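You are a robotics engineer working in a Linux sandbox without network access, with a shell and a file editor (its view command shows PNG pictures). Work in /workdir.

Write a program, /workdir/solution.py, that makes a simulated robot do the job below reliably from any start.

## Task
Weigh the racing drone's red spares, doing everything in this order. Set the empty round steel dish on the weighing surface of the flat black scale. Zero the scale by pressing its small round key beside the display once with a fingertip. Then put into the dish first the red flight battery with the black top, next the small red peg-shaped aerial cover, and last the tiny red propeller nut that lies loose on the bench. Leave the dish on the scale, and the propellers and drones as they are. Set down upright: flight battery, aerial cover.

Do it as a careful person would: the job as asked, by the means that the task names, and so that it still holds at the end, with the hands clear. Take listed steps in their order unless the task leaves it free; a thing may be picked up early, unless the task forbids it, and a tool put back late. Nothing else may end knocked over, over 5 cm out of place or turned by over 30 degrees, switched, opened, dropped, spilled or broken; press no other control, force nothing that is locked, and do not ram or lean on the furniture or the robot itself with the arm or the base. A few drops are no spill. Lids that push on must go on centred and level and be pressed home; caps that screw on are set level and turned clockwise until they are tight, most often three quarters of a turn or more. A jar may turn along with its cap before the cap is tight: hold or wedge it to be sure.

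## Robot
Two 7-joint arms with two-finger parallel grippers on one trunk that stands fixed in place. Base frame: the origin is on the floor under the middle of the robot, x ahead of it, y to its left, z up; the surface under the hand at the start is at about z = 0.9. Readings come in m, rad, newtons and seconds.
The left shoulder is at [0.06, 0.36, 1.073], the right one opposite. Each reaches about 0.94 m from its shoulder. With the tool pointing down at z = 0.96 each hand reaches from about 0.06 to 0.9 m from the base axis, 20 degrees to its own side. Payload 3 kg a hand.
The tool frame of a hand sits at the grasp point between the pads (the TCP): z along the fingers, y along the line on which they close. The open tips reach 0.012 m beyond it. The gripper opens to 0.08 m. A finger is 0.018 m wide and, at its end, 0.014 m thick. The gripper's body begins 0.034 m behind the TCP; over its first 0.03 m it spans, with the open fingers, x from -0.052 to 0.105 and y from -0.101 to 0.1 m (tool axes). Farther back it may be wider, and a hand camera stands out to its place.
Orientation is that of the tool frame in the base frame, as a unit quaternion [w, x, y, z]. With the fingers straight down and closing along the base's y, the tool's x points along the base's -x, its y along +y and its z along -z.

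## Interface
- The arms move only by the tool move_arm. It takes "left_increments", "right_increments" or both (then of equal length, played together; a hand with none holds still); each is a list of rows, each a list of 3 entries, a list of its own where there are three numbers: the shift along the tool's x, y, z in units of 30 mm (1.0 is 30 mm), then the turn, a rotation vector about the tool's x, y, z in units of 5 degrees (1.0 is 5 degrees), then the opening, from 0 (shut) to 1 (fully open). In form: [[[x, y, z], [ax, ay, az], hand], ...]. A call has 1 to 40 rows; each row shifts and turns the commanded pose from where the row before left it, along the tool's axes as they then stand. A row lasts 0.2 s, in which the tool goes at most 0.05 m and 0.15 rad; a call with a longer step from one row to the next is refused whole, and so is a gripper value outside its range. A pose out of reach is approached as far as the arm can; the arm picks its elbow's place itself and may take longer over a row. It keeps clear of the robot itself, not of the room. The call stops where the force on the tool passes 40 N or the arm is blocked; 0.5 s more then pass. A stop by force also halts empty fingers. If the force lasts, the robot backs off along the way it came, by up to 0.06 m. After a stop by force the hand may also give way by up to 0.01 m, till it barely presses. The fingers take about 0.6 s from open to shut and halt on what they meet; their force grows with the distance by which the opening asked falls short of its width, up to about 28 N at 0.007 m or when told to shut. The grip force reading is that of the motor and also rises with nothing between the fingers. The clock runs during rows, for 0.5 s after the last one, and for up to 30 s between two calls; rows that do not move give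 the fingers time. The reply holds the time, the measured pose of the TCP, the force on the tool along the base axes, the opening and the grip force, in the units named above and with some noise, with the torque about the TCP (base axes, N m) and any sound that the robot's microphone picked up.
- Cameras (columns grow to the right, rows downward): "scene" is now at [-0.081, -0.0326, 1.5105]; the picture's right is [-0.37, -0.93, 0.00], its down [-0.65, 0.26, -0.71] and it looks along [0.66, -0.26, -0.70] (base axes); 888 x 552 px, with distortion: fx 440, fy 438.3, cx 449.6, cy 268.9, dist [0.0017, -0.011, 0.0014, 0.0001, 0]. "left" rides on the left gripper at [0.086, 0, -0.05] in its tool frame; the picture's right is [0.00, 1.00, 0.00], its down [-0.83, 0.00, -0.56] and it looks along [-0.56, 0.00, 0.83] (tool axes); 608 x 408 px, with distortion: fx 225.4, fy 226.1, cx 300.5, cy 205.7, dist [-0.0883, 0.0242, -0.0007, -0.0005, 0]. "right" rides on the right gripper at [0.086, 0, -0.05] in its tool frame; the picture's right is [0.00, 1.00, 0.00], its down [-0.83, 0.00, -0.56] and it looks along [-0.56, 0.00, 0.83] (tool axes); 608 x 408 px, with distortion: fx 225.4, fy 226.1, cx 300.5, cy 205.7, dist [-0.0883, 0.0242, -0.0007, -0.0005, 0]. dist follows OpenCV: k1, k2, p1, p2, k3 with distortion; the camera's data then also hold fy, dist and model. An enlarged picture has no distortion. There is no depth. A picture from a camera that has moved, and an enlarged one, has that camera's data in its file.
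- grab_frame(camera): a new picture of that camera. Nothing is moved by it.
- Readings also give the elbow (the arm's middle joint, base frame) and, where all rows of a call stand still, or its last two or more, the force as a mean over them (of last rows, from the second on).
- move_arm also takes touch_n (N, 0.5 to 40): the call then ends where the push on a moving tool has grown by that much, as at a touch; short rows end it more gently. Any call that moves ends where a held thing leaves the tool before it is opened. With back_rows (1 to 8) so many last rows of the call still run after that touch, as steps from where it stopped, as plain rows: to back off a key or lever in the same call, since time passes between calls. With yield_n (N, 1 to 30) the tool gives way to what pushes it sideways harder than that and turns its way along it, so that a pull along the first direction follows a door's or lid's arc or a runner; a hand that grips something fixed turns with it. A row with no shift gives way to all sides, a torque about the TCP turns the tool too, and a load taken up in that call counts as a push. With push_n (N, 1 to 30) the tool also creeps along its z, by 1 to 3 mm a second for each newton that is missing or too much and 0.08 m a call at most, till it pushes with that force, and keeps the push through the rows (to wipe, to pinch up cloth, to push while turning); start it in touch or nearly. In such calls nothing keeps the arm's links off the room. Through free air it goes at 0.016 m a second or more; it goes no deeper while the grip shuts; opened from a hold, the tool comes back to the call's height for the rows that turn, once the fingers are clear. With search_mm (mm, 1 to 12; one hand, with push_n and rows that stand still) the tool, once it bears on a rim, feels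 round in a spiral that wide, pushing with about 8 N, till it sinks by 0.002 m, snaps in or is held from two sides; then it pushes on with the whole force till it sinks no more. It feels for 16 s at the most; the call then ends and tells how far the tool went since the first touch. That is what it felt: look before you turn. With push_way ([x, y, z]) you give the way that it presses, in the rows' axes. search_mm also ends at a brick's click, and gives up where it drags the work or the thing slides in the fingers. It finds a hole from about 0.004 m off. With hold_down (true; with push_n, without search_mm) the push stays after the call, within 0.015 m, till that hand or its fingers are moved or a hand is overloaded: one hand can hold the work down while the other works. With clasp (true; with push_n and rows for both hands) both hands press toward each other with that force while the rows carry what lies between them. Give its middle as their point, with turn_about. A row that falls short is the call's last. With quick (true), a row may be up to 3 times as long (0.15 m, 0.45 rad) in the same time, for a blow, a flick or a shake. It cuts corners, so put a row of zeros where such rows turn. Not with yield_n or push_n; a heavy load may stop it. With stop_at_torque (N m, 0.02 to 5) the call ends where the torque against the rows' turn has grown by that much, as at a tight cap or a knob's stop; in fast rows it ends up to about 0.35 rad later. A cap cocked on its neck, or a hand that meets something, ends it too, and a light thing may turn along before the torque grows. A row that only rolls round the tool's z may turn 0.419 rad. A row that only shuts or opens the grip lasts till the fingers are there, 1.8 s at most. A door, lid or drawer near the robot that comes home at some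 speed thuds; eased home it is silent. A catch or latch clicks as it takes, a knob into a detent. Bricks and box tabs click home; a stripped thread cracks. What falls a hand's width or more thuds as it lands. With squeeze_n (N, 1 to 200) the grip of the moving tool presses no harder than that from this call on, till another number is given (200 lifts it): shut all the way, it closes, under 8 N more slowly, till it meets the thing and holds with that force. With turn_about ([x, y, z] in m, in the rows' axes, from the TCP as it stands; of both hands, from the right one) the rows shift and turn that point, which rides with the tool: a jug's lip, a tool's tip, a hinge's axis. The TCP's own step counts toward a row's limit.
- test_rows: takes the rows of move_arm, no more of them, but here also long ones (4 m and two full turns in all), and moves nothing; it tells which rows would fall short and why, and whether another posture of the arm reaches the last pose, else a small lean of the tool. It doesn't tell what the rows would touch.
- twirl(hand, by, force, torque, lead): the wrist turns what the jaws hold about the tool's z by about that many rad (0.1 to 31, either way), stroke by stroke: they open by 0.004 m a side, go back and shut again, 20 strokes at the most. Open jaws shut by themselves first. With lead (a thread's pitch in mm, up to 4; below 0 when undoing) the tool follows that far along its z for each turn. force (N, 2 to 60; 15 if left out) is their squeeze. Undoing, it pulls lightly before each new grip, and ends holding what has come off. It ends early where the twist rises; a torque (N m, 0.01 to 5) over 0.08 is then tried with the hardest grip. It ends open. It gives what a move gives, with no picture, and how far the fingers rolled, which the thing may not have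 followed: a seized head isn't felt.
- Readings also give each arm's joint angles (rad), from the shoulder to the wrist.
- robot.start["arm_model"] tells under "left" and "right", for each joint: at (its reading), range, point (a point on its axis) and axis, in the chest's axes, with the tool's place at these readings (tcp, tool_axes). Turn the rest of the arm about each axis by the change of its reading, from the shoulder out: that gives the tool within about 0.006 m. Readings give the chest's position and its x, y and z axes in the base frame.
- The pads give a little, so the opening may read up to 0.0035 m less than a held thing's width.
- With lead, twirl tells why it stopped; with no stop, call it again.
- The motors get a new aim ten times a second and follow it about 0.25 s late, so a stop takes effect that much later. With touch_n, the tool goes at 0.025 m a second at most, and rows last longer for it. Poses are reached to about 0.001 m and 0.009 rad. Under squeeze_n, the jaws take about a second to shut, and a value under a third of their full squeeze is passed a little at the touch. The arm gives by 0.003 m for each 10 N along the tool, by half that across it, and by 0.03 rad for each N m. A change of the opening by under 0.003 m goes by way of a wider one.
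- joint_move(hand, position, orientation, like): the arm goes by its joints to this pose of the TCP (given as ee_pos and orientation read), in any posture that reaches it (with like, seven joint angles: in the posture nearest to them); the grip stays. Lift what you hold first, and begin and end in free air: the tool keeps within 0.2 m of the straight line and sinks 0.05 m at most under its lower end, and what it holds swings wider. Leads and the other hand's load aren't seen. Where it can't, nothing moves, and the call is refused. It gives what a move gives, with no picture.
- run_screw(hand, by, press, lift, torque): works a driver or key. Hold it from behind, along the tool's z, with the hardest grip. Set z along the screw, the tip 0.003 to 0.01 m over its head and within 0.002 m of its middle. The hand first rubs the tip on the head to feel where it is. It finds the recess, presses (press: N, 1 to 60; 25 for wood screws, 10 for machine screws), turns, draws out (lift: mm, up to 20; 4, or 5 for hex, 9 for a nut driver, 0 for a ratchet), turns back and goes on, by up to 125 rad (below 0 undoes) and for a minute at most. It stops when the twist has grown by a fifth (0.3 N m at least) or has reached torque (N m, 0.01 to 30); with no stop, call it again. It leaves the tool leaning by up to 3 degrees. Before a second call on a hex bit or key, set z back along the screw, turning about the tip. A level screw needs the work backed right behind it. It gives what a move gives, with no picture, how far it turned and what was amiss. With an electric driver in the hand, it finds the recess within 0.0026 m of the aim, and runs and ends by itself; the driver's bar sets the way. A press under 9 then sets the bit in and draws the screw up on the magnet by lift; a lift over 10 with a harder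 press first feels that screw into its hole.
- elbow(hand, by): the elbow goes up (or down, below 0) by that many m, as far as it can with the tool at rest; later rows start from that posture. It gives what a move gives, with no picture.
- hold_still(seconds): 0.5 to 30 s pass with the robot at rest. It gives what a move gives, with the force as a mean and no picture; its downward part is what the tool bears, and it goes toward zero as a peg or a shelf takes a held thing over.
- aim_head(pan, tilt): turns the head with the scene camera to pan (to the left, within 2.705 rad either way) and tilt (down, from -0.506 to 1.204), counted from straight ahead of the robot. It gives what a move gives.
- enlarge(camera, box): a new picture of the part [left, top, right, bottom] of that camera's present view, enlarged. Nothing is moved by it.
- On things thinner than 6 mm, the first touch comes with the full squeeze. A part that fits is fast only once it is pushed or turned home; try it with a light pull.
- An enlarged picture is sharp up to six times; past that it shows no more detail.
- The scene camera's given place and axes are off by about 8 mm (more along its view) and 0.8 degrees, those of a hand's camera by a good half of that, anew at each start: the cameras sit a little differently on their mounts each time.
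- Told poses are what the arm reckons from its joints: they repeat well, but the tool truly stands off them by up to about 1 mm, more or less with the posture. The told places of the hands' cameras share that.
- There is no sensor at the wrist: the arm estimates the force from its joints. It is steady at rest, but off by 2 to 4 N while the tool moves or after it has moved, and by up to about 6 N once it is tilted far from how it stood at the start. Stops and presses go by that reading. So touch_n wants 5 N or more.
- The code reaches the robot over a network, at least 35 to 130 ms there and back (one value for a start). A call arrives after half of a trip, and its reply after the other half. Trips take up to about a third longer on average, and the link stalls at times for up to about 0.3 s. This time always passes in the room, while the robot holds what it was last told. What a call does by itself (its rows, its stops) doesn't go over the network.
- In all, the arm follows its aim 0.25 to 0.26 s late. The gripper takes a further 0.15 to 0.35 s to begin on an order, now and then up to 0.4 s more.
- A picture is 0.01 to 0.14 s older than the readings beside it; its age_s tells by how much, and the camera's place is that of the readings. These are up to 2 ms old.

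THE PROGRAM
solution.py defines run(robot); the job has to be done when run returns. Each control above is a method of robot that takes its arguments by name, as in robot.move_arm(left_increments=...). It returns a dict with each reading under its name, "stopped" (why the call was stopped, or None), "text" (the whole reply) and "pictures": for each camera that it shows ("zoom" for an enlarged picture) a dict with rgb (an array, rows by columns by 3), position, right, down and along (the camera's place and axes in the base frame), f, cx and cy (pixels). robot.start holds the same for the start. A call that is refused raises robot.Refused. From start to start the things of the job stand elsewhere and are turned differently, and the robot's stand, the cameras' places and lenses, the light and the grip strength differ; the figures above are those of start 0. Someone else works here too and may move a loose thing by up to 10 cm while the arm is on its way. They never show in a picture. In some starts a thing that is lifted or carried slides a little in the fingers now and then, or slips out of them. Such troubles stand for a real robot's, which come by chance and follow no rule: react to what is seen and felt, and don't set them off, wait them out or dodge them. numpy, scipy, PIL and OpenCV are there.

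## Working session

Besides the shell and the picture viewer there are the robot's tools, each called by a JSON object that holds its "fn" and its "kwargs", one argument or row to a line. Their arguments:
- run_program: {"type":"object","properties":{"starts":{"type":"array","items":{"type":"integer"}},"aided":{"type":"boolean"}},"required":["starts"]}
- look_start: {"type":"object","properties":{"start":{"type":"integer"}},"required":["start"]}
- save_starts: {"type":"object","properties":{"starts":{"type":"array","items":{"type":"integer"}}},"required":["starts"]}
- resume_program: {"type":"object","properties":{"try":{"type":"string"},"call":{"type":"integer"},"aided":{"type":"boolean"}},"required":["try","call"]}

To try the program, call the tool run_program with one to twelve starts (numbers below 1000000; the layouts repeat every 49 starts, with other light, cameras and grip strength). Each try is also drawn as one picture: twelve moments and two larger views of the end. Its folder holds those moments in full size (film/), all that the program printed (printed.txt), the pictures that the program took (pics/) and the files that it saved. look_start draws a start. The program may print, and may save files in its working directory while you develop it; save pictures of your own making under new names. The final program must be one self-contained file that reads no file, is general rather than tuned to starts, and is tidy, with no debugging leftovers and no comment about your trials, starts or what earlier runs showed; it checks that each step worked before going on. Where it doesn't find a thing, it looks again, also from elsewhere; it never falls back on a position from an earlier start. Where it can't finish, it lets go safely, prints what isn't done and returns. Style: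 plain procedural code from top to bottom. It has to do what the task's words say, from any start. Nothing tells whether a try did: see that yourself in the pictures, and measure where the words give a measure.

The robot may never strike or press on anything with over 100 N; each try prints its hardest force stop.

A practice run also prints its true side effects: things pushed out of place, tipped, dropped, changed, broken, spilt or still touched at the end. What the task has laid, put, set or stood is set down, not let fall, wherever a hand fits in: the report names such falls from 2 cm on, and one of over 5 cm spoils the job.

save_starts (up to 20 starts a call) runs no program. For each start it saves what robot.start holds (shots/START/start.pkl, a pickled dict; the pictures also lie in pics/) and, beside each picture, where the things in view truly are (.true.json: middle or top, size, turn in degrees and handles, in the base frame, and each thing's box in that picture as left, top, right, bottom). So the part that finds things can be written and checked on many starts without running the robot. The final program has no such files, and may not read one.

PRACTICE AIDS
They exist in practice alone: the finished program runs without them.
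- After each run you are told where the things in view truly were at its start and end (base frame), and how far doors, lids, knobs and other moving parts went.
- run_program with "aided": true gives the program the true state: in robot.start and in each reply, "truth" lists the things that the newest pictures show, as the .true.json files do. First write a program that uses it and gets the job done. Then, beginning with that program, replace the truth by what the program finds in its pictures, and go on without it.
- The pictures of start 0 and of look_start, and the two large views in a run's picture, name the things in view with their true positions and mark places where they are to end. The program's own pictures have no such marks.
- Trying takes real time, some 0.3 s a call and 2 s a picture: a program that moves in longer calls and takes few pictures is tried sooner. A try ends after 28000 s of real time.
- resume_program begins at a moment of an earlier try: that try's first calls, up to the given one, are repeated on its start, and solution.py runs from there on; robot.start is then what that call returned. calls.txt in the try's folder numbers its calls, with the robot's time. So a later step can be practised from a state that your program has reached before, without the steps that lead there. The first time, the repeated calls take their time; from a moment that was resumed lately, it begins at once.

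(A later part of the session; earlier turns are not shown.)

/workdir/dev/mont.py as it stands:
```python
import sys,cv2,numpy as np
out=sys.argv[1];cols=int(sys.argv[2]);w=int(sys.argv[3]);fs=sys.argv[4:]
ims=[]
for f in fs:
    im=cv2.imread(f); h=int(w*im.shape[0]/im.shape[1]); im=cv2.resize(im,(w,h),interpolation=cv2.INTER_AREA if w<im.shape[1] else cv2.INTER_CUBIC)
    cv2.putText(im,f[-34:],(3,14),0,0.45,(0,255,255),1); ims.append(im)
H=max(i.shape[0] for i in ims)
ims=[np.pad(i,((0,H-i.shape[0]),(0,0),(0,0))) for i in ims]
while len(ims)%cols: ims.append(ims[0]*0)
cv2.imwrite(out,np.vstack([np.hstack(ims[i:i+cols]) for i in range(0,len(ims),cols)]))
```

```bash
cd /workdir; cat > dev/summ.py <<'E'
import json,glob,pickle,os,sys,numpy as np
def truth(s):
    T={}
    for c in ['scene','left','right']:
        for t in json.load(open(f'shots/{s}/pics/000_{c}.true.json'))['things']:
            n=t['name']
            if n=='propeller nut' and t['centre'][2]>.92: continue
            T.setdefault(n,t)
    return T
if __name__=='__main__':
  for s in sorted(int(x) for x in os.listdir('shots')):
    if not os.path.exists(f'shots/{s}/start.pkl'): continue
    d=pickle.load(open(f'shots/{s}/start.pkl','rb'))
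    T=truth(s)
    P=lambda n: np.array(T[n].get('centre',T[n].get('top'))) if n in T else np.full(3,np.nan)
    o=P('kitchen scale pan')
    f=lambda v:'(%.3f %.3f)'%tuple(v[:2])
    c=P('aerial cover')
    print(s,'pan',o,T.get('kitchen scale pan',{}).get('yaw'),'dish',f(P('steel parts dish')-o),'bat',f(P('flight battery')-o),'cov',f(c-o),'nut',f(P('propeller nut')-o),'reach %.3f %.3f'%(np.linalg.norm(c-[.06,.36,1.073]),np.linalg.norm(c-[.06,-.36,1.073])), 'z %.2f %.2f'%(d['left_ee_pos'][2],d['right_ee_pos'][2]))
E
python3 dev/summ.py; python3 -c "
import json
for t in json.load(open('shots/12/pics/000_scene.true.json'))['things']+json.load(open('shots/12/pics/000_left.true.json'))['things']: print(t['name'],t.get('centre',t.get('top')),t.get('size'))
" | sort -u
```

```text
0 pan [0.332 0.01  0.918] 90.0 dish (0.038 -0.280) bat (0.211 -0.276) cov (0.495 -0.036) nut (0.045 -0.136) reach 0.873 0.852 z 1.25 1.17
1 pan [0.382 0.06  0.918] 90.0 dish (0.001 -0.242) bat (0.223 -0.249) cov (0.495 -0.036) nut (0.045 -0.136) reach 0.898 0.917 z 1.24 1.23
3 pan [0.432 0.11  0.918] 90.0 dish (-0.013 -0.241) bat (0.221 -0.310) cov (0.495 -0.037) nut (0.045 -0.136) reach 0.927 0.982 z 1.26 1.20
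4 pan [0.332 0.06  0.918] 90.0 dish (0.038 -0.280) bat (0.203 -0.319) cov (0.495 -0.036) nut (0.045 -0.136) reach 0.852 0.872 z 1.26 1.17
5 pan [0.332 0.06  0.918] 90.0 dish (0.038 -0.280) bat (0.160 -0.291) cov (0.495 -0.036) nut (0.045 -0.136) reach 0.852 0.872 z 1.22 1.17
6 pan [0.382 0.01  0.918] 90.0 dish (0.038 -0.280) bat (0.239 -0.286) cov (0.495 -0.037) nut (0.052 -0.170) reach 0.918 0.896 z 1.16 1.24
7 pan [0.332 0.06  0.918] 90.0 dish (0.038 -0.280) bat (0.201 -0.303) cov (0.495 -0.036) nut (0.045 -0.136) reach 0.852 0.872 z 1.23 1.17
8 pan [0.382 0.01  0.918] 90.0 dish (0.038 -0.280) bat (0.181 -0.294) cov (0.495 -0.037) nut (0.045 -0.136) reach 0.918 0.896 z 1.21 1.23
9 pan [0.382 0.06  0.918] 90.0 dish (0.038 -0.280) bat (0.173 -0.282) cov (0.495 -0.036) nut (0.045 -0.136) reach 0.898 0.917 z 1.22 1.21
10 pan [0.332 0.06  0.918] 90.0 dish (0.038 -0.280) bat (0.195 -0.294) cov (0.495 -0.036) nut (0.045 -0.136) reach 0.852 0.872 z 1.16 1.17
11 pan [0.382 0.06  0.918] 90.0 dish (0.038 -0.280) bat (0.179 -0.252) cov (0.495 -0.036) nut (0.045 -0.136) reach 0.898 0.917 z 1.23 1.22
12 pan [0.432 0.06  0.918] 90.0 dish (0.038 -0.280) bat (0.166 -0.245) cov (0.495 -0.036) nut (0.045 -0.136) reach 0.943 0.961 z 1.24 1.17
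13 pan [0.382 0.06  0.918] 90.0 dish (0.038 -0.280) bat (0.218 -0.297) cov (0.495 -0.037) nut (0.045 -0.136) reach 0.898 0.916 z 1.16 1.26
14 pan [0.432 0.11  0.918] 90.0 dish (0.038 -0.280) bat (0.221 -0.246) cov (0.495 -0.037) nut (0.045 -0.136) reach 0.927 0.982 z 1.26 1.19
15 pan [0.432 0.06  0.918] 90.0 dish (0.038 -0.280) bat (0.184 -0.235) cov (0.495 -0.036) nut (0.045 -0.136) reach 0.943 0.961 z 1.21 1.19
16 pan [0.432 0.11  0.918] 90.0 dish (0.038 -0.280) bat (0.157 -0.291) cov (0.495 -0.037) nut (0.045 -0.136) reach 0.927 0.982 z 1.24 1.24
17 pan [0.382 0.06  0.918] 90.0 dish (0.006 -0.277) bat (0.181 -0.278) cov (0.495 -0.037) nut (0.045 -0.136) reach 0.898 0.916 z 1.24 1.21
18 pan [0.382 0.06  0.918] 90.0 dish (0.038 -0.280) bat (0.204 -0.324) cov (0.495 -0.036) nut (0.045 -0.136) reach 0.898 0.917 z 1.22 1.25
19 pan [0.382 0.06  0.918] 90.0 dish (0.038 -0.280) bat (0.211 -0.231) cov (0.495 -0.037) nut (0.045 -0.136) reach 0.898 0.916 z 1.16 1.17
20 pan [0.382 0.06  0.918] 90.0 dish (0.038 -0.280) bat (0.229 -0.272) cov (0.495 -0.036) nut (0.045 -0.136) reach 0.898 0.917 z 1.16 1.17
21 pan [0.332 0.06  0.918] 90.0 dish (0.038 -0.280) bat (0.160 -0.308) cov (0.495 -0.036) nut (0.045 -0.136) reach 0.852 0.872 z 1.19 1.17
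22 pan [0.382 0.06  0.918] 90.0 dish (0.038 -0.280) bat (0.202 -0.245) cov (0.495 -0.036) nut (0.045 -0.136) reach 0.898 0.917 z 1.22 1.25
23 pan [0.332 0.01  0.918] 90.0 dish (0.038 -0.280) bat (0.163 -0.252) cov (0.495 -0.036) nut (0.045 -0.136) reach 0.873 0.852 z 1.26 1.17
24 pan [0.332 0.06  0.918] 90.0 dish (0.038 -0.280) bat (0.203 -0.294) cov (0.495 -0.036) nut (0.045 -0.136) reach 0.852 0.872 z 1.22 1.17
25 pan [0.432 0.06  0.918] 90.0 dish (0.038 -0.280) bat (0.215 -0.305) cov (0.495 -0.037) nut (0.045 -0.136) reach 0.944 0.961 z 1.16 1.22
26 pan [0.382 0.06  0.918] 90.0 dish (0.038 -0.280) bat (0.195 -0.236) cov (0.495 -0.036) nut (0.045 -0.136) reach 0.898 0.917 z 1.21 1.25
27 pan [0.382 0.06  0.918] 90.0 dish (0.038 -0.280) bat (0.202 -0.316) cov (0.495 -0.037) nut (0.045 -0.136) reach 0.898 0.916 z 1.24 1.17
28 pan [0.382 0.06  0.918] 90.0 dish (-0.004 -0.250) bat (0.222 -0.280) cov (0.495 -0.036) nut (0.045 -0.136) reach 0.898 0.917 z 1.25 1.20
29 pan [0.332 0.06  0.918] 90.0 dish (0.038 -0.280) bat (0.166 -0.293) cov (0.495 -0.036) nut (0.050 -0.162) reach 0.852 0.872 z 1.22 1.17
31 pan [0.332 0.06  0.918] 90.0 dish (0.031 -0.265) bat (0.174 -0.240) cov (0.495 -0.036) nut (0.045 -0.136) reach 0.852 0.872 z 1.24 1.17
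32 pan [0.382 0.06  0.918] 90.0 dish (0.038 -0.280) bat (0.174 -0.270) cov (0.495 -0.036) nut (0.045 -0.136) reach 0.898 0.917 z 1.24 1.19
34 pan [0.332 0.01  0.918] 90.0 dish (0.055 -0.273) bat (0.172 -0.272) cov (0.495 -0.036) nut (0.045 -0.136) reach 0.873 0.852 z 1.23 1.17
35 pan [0.432 0.01  0.918] 90.0 dish (0.038 -0.280) bat (0.233 -0.266) cov (0.495 -0.036) nut (0.045 -0.136) reach 0.962 0.943 z 1.19 1.23
36 pan [0.382 0.06  0.918] 90.0 dish (0.038 -0.280) bat (0.183 -0.277) cov (0.495 -0.036) nut (0.045 -0.136) reach 0.898 0.917 z 1.23 1.18
37 pan [0.432 0.11  0.918] 90.0 dish (-0.016 -0.241) bat (0.211 -0.296) cov (0.495 -0.037) nut (0.045 -0.136) reach 0.927 0.982 z 1.22 1.18
38 pan [0.432 0.11  0.918] 90.0 dish (0.038 -0.280) bat (0.181 -0.310) cov (0.495 -0.037) nut (0.045 -0.136) reach 0.927 0.982 z 1.20 1.24
39 pan [0.432 0.01  0.918] 90.0 dish (0.038 -0.280) bat (0.170 -0.292) cov (0.495 -0.036) nut (0.045 -0.136) reach 0.962 0.943 z 1.16 1.19
40 pan [0.382 0.06  0.918] 90.0 dish (-0.010 -0.269) bat (0.228 -0.245) cov (0.495 -0.036) nut (0.045 -0.136) reach 0.898 0.917 z 1.20 1.26
41 pan [0.332 0.06  0.918] 90.0 dish (0.038 -0.280) bat (0.235 -0.251) cov (0.495 -0.036) nut (0.045 -0.136) reach 0.852 0.872 z 1.20 1.17
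42 pan [0.382 0.06  0.918] 90.0 dish (0.038 -0.280) bat (0.185 -0.241) cov (0.495 -0.037) nut (0.045 -0.136) reach 0.898 0.916 z 1.25 1.26
43 pan [0.432 0.11  0.918] 90.0 dish (0.013 -0.271) bat (0.220 -0.301) cov (0.495 -0.036) nut (0.045 -0.136) reach 0.927 0.983 z 1.22 1.25
44 pan [0.382 0.01  0.918] 90.0 dish (0.038 -0.280) bat (0.185 -0.297) cov (0.495 -0.037) nut (0.045 -0.136) reach 0.918 0.896 z 1.16 1.23
45 pan [0.332 0.06  0.918] 90.0 dish (0.011 -0.266) bat (0.231 -0.250) cov (0.495 -0.036) nut (0.045 -0.136) reach 0.852 0.872 z 1.19 1.17
46 pan [0.382 0.06  0.918] 90.0 dish (0.007 -0.268) bat (0.184 -0.288) cov (0.495 -0.036) nut (0.045 -0.136) reach 0.898 0.917 z 1.24 1.26
47 pan [0.382 0.06  0.918] 90.0 dish (0.038 -0.280) bat (0.193 -0.290) cov (0.495 -0.036) nut (0.045 -0.136) reach 0.898 0.917 z 1.22 1.18
48 pan [0.382 0.01  0.918] 90.0 dish (0.038 -0.280) bat (0.214 -0.263) cov (0.495 -0.037) nut (0.045 -0.136) reach 0.918 0.896 z 1.26 1.21
49 pan [0.332 0.01  0.918] 90.0 dish (0.038 -0.280) bat (0.211 -0.276) cov (0.495 -0.036) nut (0.045 -0.136) reach 0.873 0.852 z 1.22 1.17
51 pan [0.332 0.06  0.918] 90.0 dish (0.038 -0.280) bat (0.201 -0.306) cov (0.495 -0.036) nut (0.045 -0.136) reach 0.852 0.872 z 1.19 1.17
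61 pan [0.432 0.06  0.918] 90.0 dish (0.038 -0.280) bat (0.166 -0.245) cov (0.495 -0.036) nut (0.045 -0.136) reach 0.943 0.961 z 1.21 1.22
aerial cover [0.927, 0.024, 0.914] [0.026, 0.026, 0.029]
dish [0.47, -0.22, 0.914] [0.094, 0.094]
flight battery [0.598, -0.185, 0.939] [0.039, 0.042, 0.079]
kitchen scale pan [0.432, 0.06, 0.918] [0.126, 0.11]
kitchen scale tare button [0.524, 0.109, 0.919] None
large anticlockwise propeller [0.372, -0.353, 0.986] [0.128, 0.146, 0.007]
large clockwise propeller [0.617, -0.333, 0.986] [0.128, 0.146, 0.007]
propeller nut [0.389, -0.342, 0.993] [0.012, 0.01, 0.007]
propeller nut [0.477, -0.076, 0.903] [0.012, 0.01, 0.007]
propeller nut [0.521, 0.202, 1.072] [0.012, 0.01, 0.007]
propeller nut [0.599, -0.325, 0.993] [0.012, 0.01, 0.007]
research drone rear right motor [0.521, 0.202, 1.054] None
steel parts dish [0.47, -0.22, 0.921] [0.15, 0.146, 0.042]
survey drone [0.511, -0.478, 1.004] [0.342, 0.279, 0.209]
survey drone front left motor [0.599, -0.325, 0.976] None
survey drone front right motor [0.389, -0.342, 0.976] None
```

```bash
cd /workdir; cat > dev/lib0.py <<'E'
import numpy as np, cv2
from scipy.spatial.transform import Rotation as Rot
np.set_printoptions(precision=4,suppress=True,linewidth=200)
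S={}
def pose(h):
    r=S['r']; q=r[h+'_orientation']
    return np.array(r[h+'_ee_pos']),Rot.from_quat([q[1],q[2],q[3],q[0]]).as_matrix()
DOWN=np.diag([-1.,1,-1])
def ori(yaw=0,tilt=0,roll=0):
    return Rot.from_euler('z',yaw,degrees=True).as_matrix()@Rot.from_euler('y',-tilt,degrees=True).as_matrix()@DOWN@Rot.from_euler('z',roll,degrees=True).as_matrix()
def rows_to(h,p,R,g,step=.03,turn=.12):
    p0,R0=pose(h); p=np.array(p,float)
    rv=Rot.from_matrix(R0.T@R).as_rotvec()
    n=int(max(1,np.ceil(np.linalg.norm(p-p0)/step),np.ceil(np.linalg.norm(rv)/turn)))
    rows=[];Rc=R0
    for i in range(n):
        rows.append([(Rc.T@(p-p0)/n/.03).tolist(),(np.degrees(rv/n)/5).tolist(),g])
        Rc=Rc@Rot.from_rotvec(rv/n).as_matrix()
    return rows
def go(robot,h,p,R,g,step=.03,**kw):
    rows=rows_to(h,p,R,g,step)
    for i in range(0,len(rows),40):
        S['r']=robot.move_arm(**{h+'_increments':rows[i:i+40]},**kw)
    p1,R1=pose(h); r=S['r']
    print('go',h,np.array(p),'err mm',(p1-p)*1000,'deg %.2f'%np.degrees(Rot.from_matrix(R1.T@R).magnitude()),r['stopped'],'F',r[h+'_wrist_force'],'gap',r[h+'_finger_gap'],r[h+'_gripper_force'],'q',r[h+'_joint angles'],'t',r['time'],list(r['pictures']))
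    return r
def project(c,P):
    d=np.atleast_2d(P)-c['position']
    X=np.stack([d@c['right'],d@c['down'],d@c['along']],1)
    K=np.array([[c['f'],0,c['cx']],[0,c.get('fy',c['f']),c['cy']],[0,0,1]])
    return cv2.projectPoints(X,np.zeros(3),np.zeros(3),K,np.array(c.get('dist',np.zeros(5)),float))[0].reshape(-1,2)
def things(r):
    T={}
    tr=r['truth']
    for t in tr:
        n=t['name']
        if n=='propeller nut' and t['centre'][2]>.92: continue
        T.setdefault(n,t)
    return T
E
cat dev/lib0.py > solution.py; cat >> solution.py <<'E'
def zoom(robot,cam,c,P,k=6):
    u,v=project(c,P)[0]; H,W=c['rgb'].shape[:2]
    w,h=W/k/2,H/k/2
    u=np.clip(u,w,W-w);v=np.clip(v,h,H-h)
    r=robot.enlarge(camera=cam,box=[int(u-w),int(v-h),int(u+w),int(v+h)])
    z=r['pictures']['zoom']
    print('zoom',[int(u-w),int(v-h),int(u+w),int(v+h)],{a:(b.shape if a=='rgb' else b) for a,b in z.items()})
    return z
def run(robot):
    S['r']=robot.start
    print(type(robot.start['truth']),str(robot.start['truth'])[:300])
    print([a for a in dir(robot)])
    o=np.array([.432,.06,.918])
    dish=np.array([.47,-.22,.921]);bat=np.array([.598,-.185,.939]);cov=np.array([.927,.024,.914]);nut=np.array([.477,-.076,.903]);key=np.array([.524,.109,.919])
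    r=robot.aim_head(pan=0,tilt=.75);print(r['text'],list(r['pictures']))
    r=robot.grab_frame(camera='scene');print(r['text'],list(r))
    c=r['pictures']['scene']
    for P in (dish,bat,cov,key): zoom(robot,'scene',c,P)
    r=go(robot,'right',[.45,-.4,1.25],ori(90),1); print(r['text'])
    go(robot,'left',[.80,.05,1.05],ori(-20,10),1)
    c=robot.grab_frame(camera='left')['pictures']['left']
    zoom(robot,'left',c,cov,4)
    robot.enlarge(camera='left',box=[200,100,400,300])
    go(robot,'left',[.6,.2,1.3],ori(0,0),1)
    go(robot,'right',[.5,-.15,1.1],ori(0,0),1)
    c=robot.grab_frame(camera='right')['pictures']['right']
    zoom(robot,'right',c,bat,3);zoom(robot,'right',c,nut,6);zoom(robot,'right',c,dish,2)
    go(robot,'right',[.5,0.0,1.1],ori(0,0),0)
    c=robot.grab_frame(camera='right')['pictures']['right']
    zoom(robot,'right',c,key,3)
    c=robot.grab_frame(camera='scene')['pictures']['scene']
    zoom(robot,'scene',c,[.5,0,1.15],3)
    go(robot,'right',[.5,0.0,1.1],ori(90,0),0)
    c=robot.grab_frame(camera='scene')['pictures']['scene']
    zoom(robot,'scene',c,[.5,0,1.15],3)
E
```

```text
(no output)
```

{"fn": "run_program", "kwargs": {
  "starts": [12],
  "aided": true
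}}

```text
start 12: the program ran to its end; ended at 21 s after 25 calls; force stops 0; side effects: none; picture: runs/004_start12/film.png
truly, at the start (base frame, m): steel parts dish middle [0.47, -0.22, 0.921], turned -90.0 degrees; kitchen scale pan top [0.432, 0.06, 0.918], turned 90.0 degrees; kitchen scale tare button middle [0.524, 0.109, 0.919], slid to -0.0 (shut 0.0, open 0.002); flight battery middle [0.598, -0.185, 0.939], turned -156.0 degrees; dish top [0.47, -0.22, 0.914], turned -90.0 degrees; aerial cover middle [0.927, 0.024, 0.914], turned -90.0 degrees; propeller nut middle [0.477, -0.076, 0.903], turned -90.0 degrees; propeller nut middle [0.389, -0.342, 0.993], turned -90.0 degrees; propeller nut middle [0.521, 0.202, 1.072], turned -90.0 degrees; large anticlockwise propeller middle [0.372, -0.353, 0.986], turned -150.0 degrees; propeller nut middle [0.599, -0.325, 0.993], turned -90.0 degrees; large clockwise propeller middle [0.617, -0.333, 0.986], turned -22.0 degrees; survey drone front right motor middle [0.389, -0.342, 0.976], turned to 0.0 degrees (shut 0.0, open 360.0); research drone rear right motor middle [0.521, 0.202, 1.054], turned to -0.0 degrees (shut 0.0, open 360.0); survey drone front left motor middle [0.599, -0.325, 0.976], turned to 0.0 degrees (shut 0.0, open 360.0); survey drone middle [0.511, -0.478, 1.004], turned -90.0 degrees
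truly, at the end (base frame, m): steel parts dish middle [0.47, -0.22, 0.921], turned -90.0 degrees; kitchen scale pan top [0.432, 0.06, 0.918], turned 90.0 degrees; kitchen scale tare button middle [0.524, 0.109, 0.919], slid to -0.0 (shut 0.0, open 0.002); flight battery middle [0.598, -0.185, 0.939], turned -156.0 degrees; dish top [0.47, -0.22, 0.914], turned -90.0 degrees; aerial cover middle [0.927, 0.024, 0.914], turned -90.0 degrees; propeller nut middle [0.477, -0.076, 0.903], turned -90.0 degrees; propeller nut middle [0.521, 0.202, 1.072], turned -90.0 degrees; kitchen scale middle [0.45, 0.06, 0.909], turned 90.0 degrees; research drone rear right motor middle [0.521, 0.202, 1.054], turned to -0.0 degrees (shut 0.0, open 360.0); medium clockwise propeller middle [0.606, -0.034, 0.904], turned 44.0 degrees; medium anticlockwise propeller middle [0.683, 0.064, 0.904], turned -105.0 degrees; propeller nut middle [0.755, 0.302, 1.07], turned -90.0 degrees; second research drone front right motor middle [0.755, 0.302, 1.052], turned to -0.0 degrees (shut 0.0, open 360.0); propeller nut middle [0.35, 0.283, 1.072], turned -90.0 degrees; research drone front right motor middle [0.35, 0.283, 1.054], turned to -0.0 degrees (shut 0.0, open 360.0)
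truly, parts that move: kitchen scale tare button slides from 0 (shut) to 2 (open) mm: -0 at the start, -0 to -0 on the way, -0 at the end; survey drone front right motor turns from 0 (shut) to 360 (open) degrees: 0 at the start, 0 to 0 on the way, 0 at the end; research drone rear right motor turns from 0 (shut) to 360 (open) degrees: -0 at the start, -0 to -0 on the way, -0 at the end; survey drone front left motor turns from 0 (shut) to 360 (open) degrees: 0 at the start, 0 to 0 on the way, 0 at the end; far racing drone front left motor turns from 0 (shut) to 360 (open) degrees: -0 at the start, -0 to -0 on the way, -0 at the end; far racing drone rear left motor turns from 0 (shut) to 360 (open) degrees: -0 at the start, -0 to -0 on the way, -0 at the end; second research drone front right motor turns from 0 (shut) to 360 (open) degrees: -0 at the start, -0 to -0 on the way, -0 at the end; research drone front right motor turns from 0 (shut) to 360 (open) degrees: -0 at the start, -0 to -0 on the way, -0 at the end
0.0012]), 'down': array([ 0.6735, -0.2437,  0.6978]), 'along': array([ 0.6568, -0.2358, -0.7163]), 'f': 881.4, 'cx': 244.5, 'cy': 78.9, 'age_s': 0.044, 'rgb': (410, 608, 3)}
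go left [0.6 0.2 1.3] err mm [ 1.5  0.3 -0.4] deg 0.20 None F [-0.1, 0.5, -0.5] gap 0.08 0.1 q [0.272, 0.068, 0.017, 1.391, -0.003, 1.682, 0.29] t 11.5 []
go right [ 0.5  -0.15  1.1 ] err mm [-0.2 -0.5 -1.1] deg 0.43 None F [0.0, -0.3, 0.0] gap 0.08 0.1 q [0.19, -0.204, 0.241, 2.218, 0.049, 1.127, 0.407] t 14.9 []
zoom [172, 166, 375, 302] {'position': array([ 0.414 , -0.1518,  1.149 ]), 'right': array([-0.0015,  1.    , -0.0042]), 'down': array([0.8286, 0.0036, 0.5597]), 'along': array([ 0.5597, -0.0026, -0.8287]), 'f': 651.2, 'cx': 387.0, 'cy': 118.7, 'age_s': 0.035, 'rgb': (410, 608, 3)}
zoom [320, 92, 422, 160] {'position': array([ 0.414 , -0.1518,  1.149 ]), 'right': array([-0.002 ,  1.    , -0.0039]), 'down': array([0.8286, 0.0039, 0.5598]), 'along': array([ 0.5598, -0.0021, -0.8287]), 'f': 1270.7, 'cx': -109.7, 'cy': 667.4, 'age_s': 0.022, 'rgb': (410, 608, 3)}
zoom [80, 21, 384, 225] {'position': array([ 0.4141, -0.1518,  1.1491]), 'right': array([-0.0018,  1.    , -0.0036]), 'down': array([0.8287, 0.0035, 0.5596]), 'along': array([ 0.5596, -0.002 , -0.8287]), 'f': 418.1, 'cx': 443.1, 'cy': 370.3, 'age_s': 0.043, 'rgb': (410, 608, 3)}
go right [0.5 0.  1.1] err mm [-0.5 -0.1  0. ] deg 0.28 None F [0.4, -0.7, 0.5] gap 0.0 23.1 q [0.302, 0.045, 0.391, 1.943, -0.021, 1.159, 0.703] t 17.2 []
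zoom [296, 103, 498, 239] {'position': array([ 0.4137, -0.0015,  1.1495]), 'right': array([ 0.0023,  1.    , -0.0007]), 'down': array([ 0.8266, -0.0015,  0.5628]), 'along': array([ 0.5628, -0.0019, -0.8266]), 'f': 632.1, 'cx': 12.5, 'cy': 308.8, 'age_s': 0.018, 'rgb': (410, 608, 3)}
zoom [301, 93, 597, 277] {'position': array([-0.0735,  0.    ,  1.5128]), 'right': array([ 0.0005, -1.    ,  0.    ]), 'down': array([-0.6822, -0.0004, -0.7312]), 'along': array([ 0.7312,  0.0004, -0.6822]), 'f': 1315.7, 'cx': 445.7, 'cy': 525.1, 'age_s': 0.027, 'rgb': (549, 888, 3)}
go right [0.5 0.  1.1] err mm [-0.2 -0.3  0.4] deg 0.64 None F [0.1, 0.0, 0.0] gap 0.0 23.7 q [0.276, 0.04, 0.414, 1.948, -0.014, 1.152, -0.883] t 21.1 []
zoom [301, 93, 597, 277] {'position': array([-0.0735,  0.0001,  1.5128]), 'right': array([ 0.0005, -1.    ,  0.    ]), 'down': array([-0.6822, -0.0004, -0.7312]), 'along': array([ 0.7312,  0.0004, -0.6822]), 'f': 1315.7, 'cx': 445.7, 'cy': 525.1, 'age_s': 0.051, 'rgb': (549, 888, 3)}
```

```bash
cd /workdir; cd runs/004_start12; ls . pics film; cut -c1-400 printed.txt | grep -v "^left_\|^chest" | head -70; cat calls.txt | cut -c1-200; cd ../..; python3 dev/mont.py tmp/a.png 2 888 $(ls runs/004_start12/pics/*zoom*.png | head -4)
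```

```text
.:
calls.txt
film
film.png
pics
printed.txt
solution.py

film:
00_0s.png
01_1s.png
02_1s.png
03_8s.png
04_8s.png
05_15s.png
06_15s.png
07_18s.png
08_18s.png
09_21s.png
10_21s.png
11_21s.png

pics:
000_left.json
000_left.png
000_right.json
000_right.png
000_scene.json
000_scene.png
002_scene.json
002_scene.png
003_zoom.json
003_zoom.png
004_zoom.json
004_zoom.png
005_zoom.json
005_zoom.png
006_zoom.json
006_zoom.png
010_left.json
010_left.png
011_zoom.json
011_zoom.png
012_zoom.json
012_zoom.png
016_right.json
016_right.png
017_zoom.json
017_zoom.png
018_zoom.json
018_zoom.png
019_zoom.json
019_zoom.png
021_right.json
021_right.png
022_zoom.json
022_zoom.png
023_scene.json
023_scene.png
024_zoom.json
024_zoom.png
026_scene.json
026_scene.png
027_zoom.json
027_zoom.png
<class 'list'> [{'name': 'steel parts dish', 'centre': [0.47, -0.22, 0.921], 'size': [0.15, 0.146, 0.042], 'yaw': -90.0, 'tilt': 0, 'foot_top_z': [0.9, 0.942]}, {'name': 'kitchen scale pan', 'top': [0.432, 0.06, 0.918], 'size': [0.126, 0.11], 'yaw': 90.0}, {'name': 'kitchen scale tare button', 'centre': [0.524, 0.
['Refused', '__class__', '__delattr__', '__dict__', '__dir__', '__doc__', '__eq__', '__firstlineno__', '__format__', '__ge__', '__getattr__', '__getattribute__', '__getstate__', '__gt__', '__hash__', '__init__', '__init_subclass__', '__le__', '__lt__', '__module__', '__ne__', '__new__', '__reduce__', '__reduce_ex__', '__repr__', '__setattr__', '__sizeof__', '__static_attributes__', '__str__', '__s
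time: 1.2
right_ee_pos: [0.4839, -0.3383, 1.171]
right_orientation: [0.0, 0.001, 1.0, 0.001]
right_wrist_force: [0.2, -0.1, 0.0]
right_torque: [0.04, 0.03, 0.04]
right_finger_gap: 0.08
right_gripper_force: 0.1
right_joint angles: [0.037, -0.428, 0.012, 2.251, 0.007, 1.318, 0.049]
right_elbow: [0.0041, -0.361, 1.395]
head pan, tilt: [0.0, 0.75] []
taken ['stopped', 'text', 'taken', 'truth', 'pictures']
zoom [497, 257, 645, 349] {'position': array([-0.0735,  0.    ,  1.5128]), 'right': array([ 0.0005, -1.    ,  0.    ]), 'down': array([-0.6822, -0.0004, -0.7312]), 'along': array([ 0.7312,  0.0004, -0.6822]), 'f': 2637.5, 'cx': -278.2, 'cy': 71.6, 'age_s': 0.019, 'rgb': (549, 888, 3)}
zoom [468, 203, 616, 295] {'position': array([-0.0735,  0.    ,  1.5128]), 'right': array([ 0.0005, -1.    ,  0.    ]), 'down': array([-0.6822, -0.0004, -0.7312]), 'along': array([ 0.7312,  0.0004, -0.6822]), 'f': 2632.6, 'cx': -105.0, 'cy': 393.6, 'age_s': 0.049, 'rgb': (549, 888, 3)}
zoom [366, 128, 514, 220] {'position': array([-0.0735,  0.    ,  1.5128]), 'right': array([ 0.0005, -1.    ,  0.    ]), 'down': array([-0.6822, -0.0004, -0.7312]), 'along': array([ 0.7312,  0.0004, -0.6822]), 'f': 2630.2, 'cx': 501.1, 'cy': 840.4, 'age_s': 0.036, 'rgb': (549, 888, 3)}
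zoom [318, 236, 466, 328] {'position': array([-0.0735,  0.    ,  1.5128]), 'right': array([ 0.0005, -1.    ,  0.    ]), 'down': array([-0.6822, -0.0004, -0.7312]), 'along': array([ 0.7312,  0.0004, -0.6822]), 'f': 2637.5, 'cx': 786.8, 'cy': 196.8, 'age_s': 0.033, 'rgb': (549, 888, 3)}
go right [ 0.45 -0.4   1.25] err mm [-0.2 -0.2 -0.5] deg 0.34 None F [-0.1, 0.1, 0.3] gap 0.08 0.1 q [0.288, -0.541, -0.286, 2.119, -0.145, 1.545, -1.532] t 5.3 []
time: 5.3
right_ee_pos: [0.4498, -0.4002, 1.2495]
right_orientation: [-0.001, 0.709, -0.705, 0.0]
right_wrist_force: [-0.1, 0.1, 0.3]
right_torque: [0.14, -0.04, 0.05]
right_finger_gap: 0.08
right_gripper_force: 0.1
right_joint angles: [0.288, -0.541, -0.286, 2.119, -0.145, 1.545, -1.532]
right_elbow: [-0.0241, -0.4089, 1.3848]
right joints allow a turn about the tool's z of: [4.887, -3.142]
head pan, tilt: [0.0, 0.75]
go left [0.8  0.05 1.05] err mm [-0.1  0.1  0.4] deg 0.18 None F [0.5, 0.3, 0.2] gap 0.08 0.1 q [0.36, 0.819, 0.072, 0.941, -0.068, 1.21, 0.077] t 8.1 []
zoom [239, 186, 391, 288] {'position': array([0.7115, 0.0818, 1.0852]), 'right': array([0.3391, 0.9408, 0.0012]), 'down': array([ 0.6735, -0.2437,  0.6978]), 'along': array([ 0.6568, -0.2358, -0.7163]), 'f': 881.4, 'cx': 244.5, 'cy': 78.9, 'age_s': 0.044, 'rgb': (410, 608, 3)}
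go left [0.6 0.2 1.3] err mm [ 1.5  0.3 -0.4] deg 0.20 None F [-0.1, 0.5, -0.5] gap 0.08 0.1 q [0.272, 0.068, 0.017, 1.391, -0.003, 1.682, 0.29] t 11.5 []
go right [ 0.5  -0.15  1.1 ] err mm [-0.2 -0.5 -1.1] deg 0.43 None F [0.0, -0.3, 0.0] gap 0.08 0.1 q [0.19, -0.204, 0.241, 2.218, 0.049, 1.127, 0.407] t 14.9 []
zoom [172, 166, 375, 302] {'position': array([ 0.414 , -0.1518,  1.149 ]), 'right': array([-0.0015,  1.    , -0.0042]), 'down': array([0.8286, 0.0036, 0.5597]), 'along': array([ 0.5597, -0.0026, -0.8287]), 'f': 651.2, 'cx': 387.0, 'cy': 118.7, 'age_s': 0.035, 'rgb': (410, 608, 3)}
zoom [320, 92, 422, 160] {'position': array([ 0.414 , -0.1518,  1.149 ]), 'right': array([-0.002 ,  1.    , -0.0039]), 'down': array([0.8286, 0.0039, 0.5598]), 'along': array([ 0.5598, -0.0021, -0.8287]), 'f': 1270.7, 'cx': -109.7, 'cy': 667.4, 'age_s': 0.022, 'rgb': (410, 608, 3)}
zoom [80, 21, 384, 225] {'position': array([ 0.4141, -0.1518,  1.1491]), 'right': array([-0.0018,  1.    , -0.0036]), 'down': array([0.8287, 0.0035, 0.5596]), 'along': array([ 0.5596, -0.002 , -0.8287]), 'f': 418.1, 'cx': 443.1, 'cy': 370.3, 'age_s': 0.043, 'rgb': (410, 608, 3)}
go right [0.5 0.  1.1] err mm [-0.5 -0.1  0. ] deg 0.28 None F [0.4, -0.7, 0.5] gap 0.0 23.1 q [0.302, 0.045, 0.391, 1.943, -0.021, 1.159, 0.703] t 17.2 []
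zoom [296, 103, 498, 239] {'position': array([ 0.4137, -0.0015,  1.1495]), 'right': array([ 0.0023,  1.    , -0.0007]), 'down': array([ 0.8266, -0.0015,  0.5628]), 'along': array([ 0.5628, -0.0019, -0.8266]), 'f': 632.1, 'cx': 12.5, 'cy': 308.8, 'age_s': 0.018, 'rgb': (410, 608, 3)}
zoom [301, 93, 597, 277] {'position': array([-0.0735,  0.    ,  1.5128]), 'right': array([ 0.0005, -1.    ,  0.    ]), 'down': array([-0.6822, -0.0004, -0.7312]), 'along': array([ 0.7312,  0.0004, -0.6822]), 'f': 1315.7, 'cx': 445.7, 'cy': 525.1, 'age_s': 0.027, 'rgb': (549, 888, 3)}
go right [0.5 0.  1.1] err mm [-0.2 -0.3  0.4] deg 0.64 None F [0.1, 0.0, 0.0] gap 0.0 23.7 q [0.276, 0.04, 0.414, 1.948, -0.014, 1.152, -0.883] t 21.1 []
zoom [301, 93, 597, 277] {'position': array([-0.0735,  0.0001,  1.5128]), 'right': array([ 0.0005, -1.    ,  0.    ]), 'down': array([-0.6822, -0.0004, -0.7312]), 'along': array([ 0.7312,  0.0004, -0.6822]), 'f': 1315.7, 'cx': 445.7, 'cy': 525.1, 'age_s': 0.051, 'rgb': (549, 888, 3)}
1 1.2 s aim_head
2 1.3 s grab_frame
3 1.4 s enlarge
4 1.6 s enlarge
5 1.7 s enlarge
6 1.8 s enlarge
7 5.3 s move_arm
8 8.1 s move_arm
9 8.2 s grab_frame
10 8.3 s enlarge
11 8.4 s enlarge
12 11.5 s move_arm
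13 14.9 s move_arm
14 15.0 s grab_frame
15 15.1 s enlarge
16 15.2 s enlarge
17 15.3 s enlarge
18 17.2 s move_arm
19 17.3 s grab_frame
20 17.4 s enlarge
21 17.5 s grab_frame
22 17.7 s enlarge
23 21.1 s move_arm
24 21.2 s grab_frame
25 21.4 s enlarge
```

View /workdir/tmp/a.png

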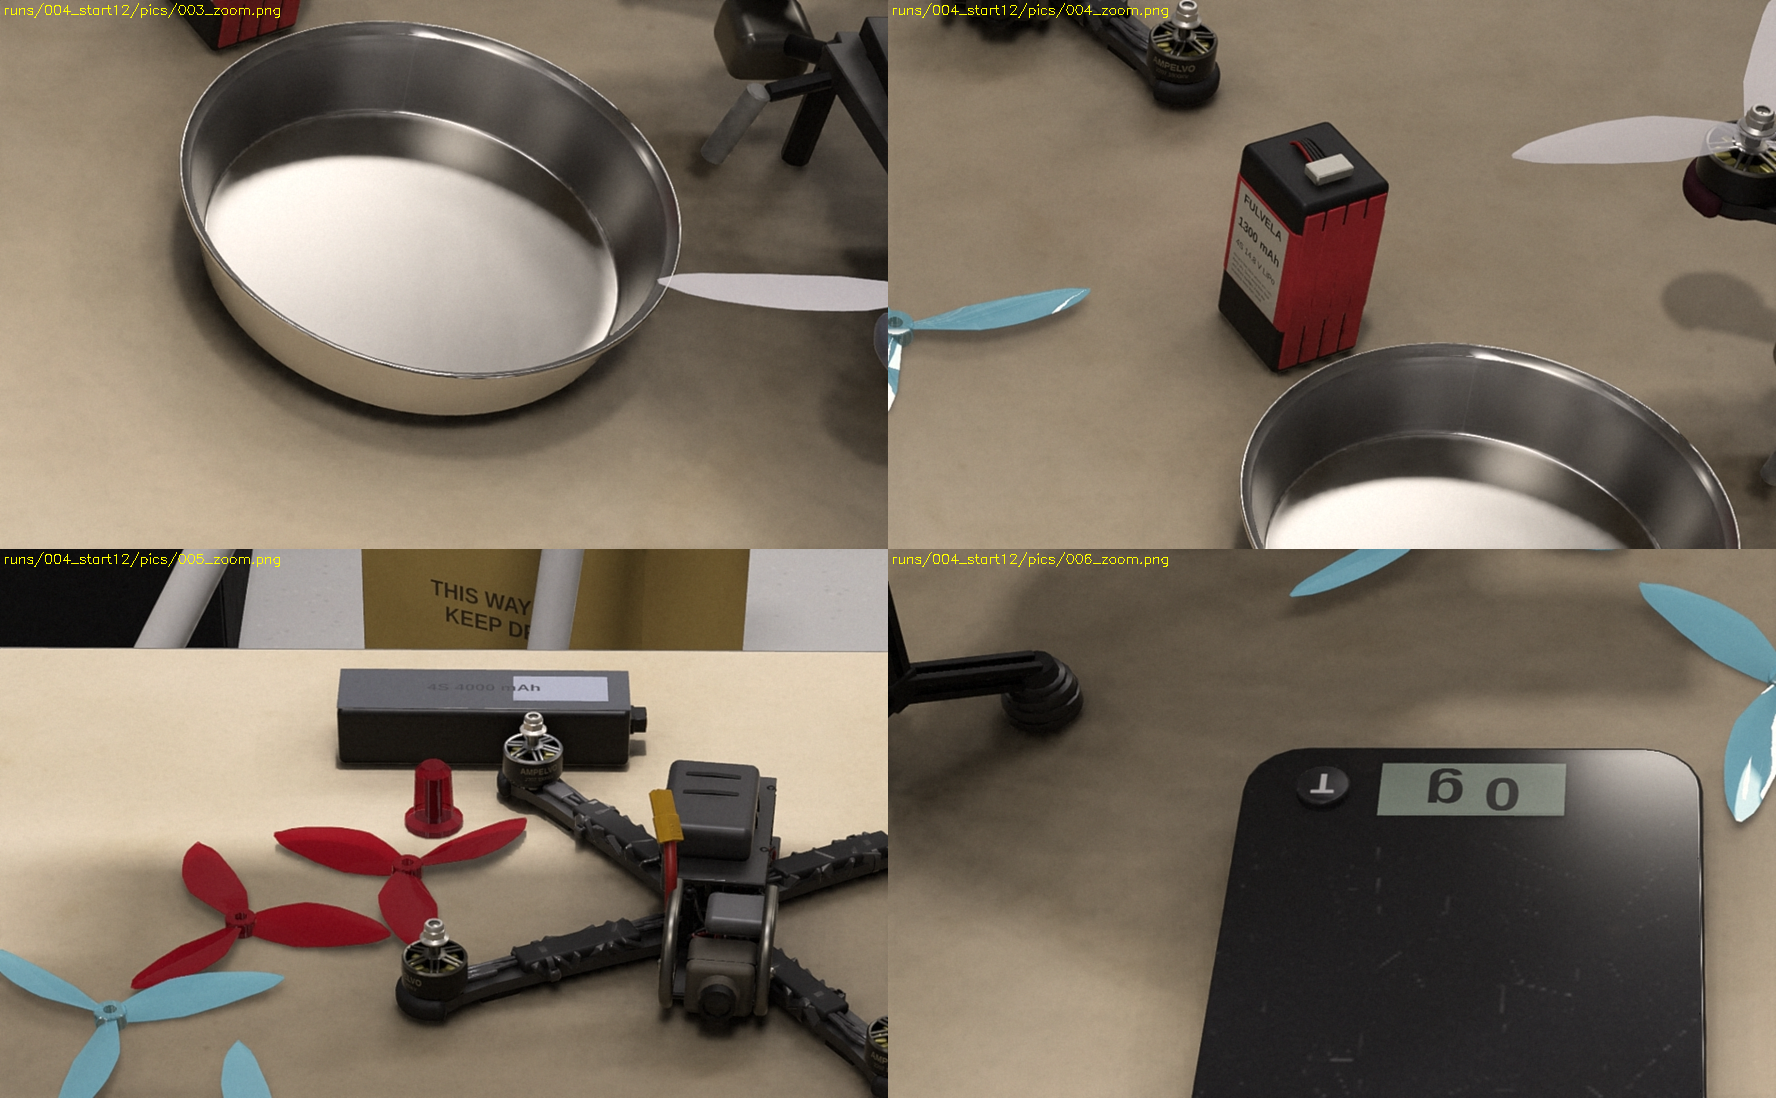

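```bash
cd /workdir; python3 dev/mont.py tmp/a.png 3 640 runs/004_start12/pics/{010_left,011_zoom,016_right,017_zoom,018_zoom,019_zoom,021_right,024_zoom,027_zoom}.png
```

```text
(no output)
```

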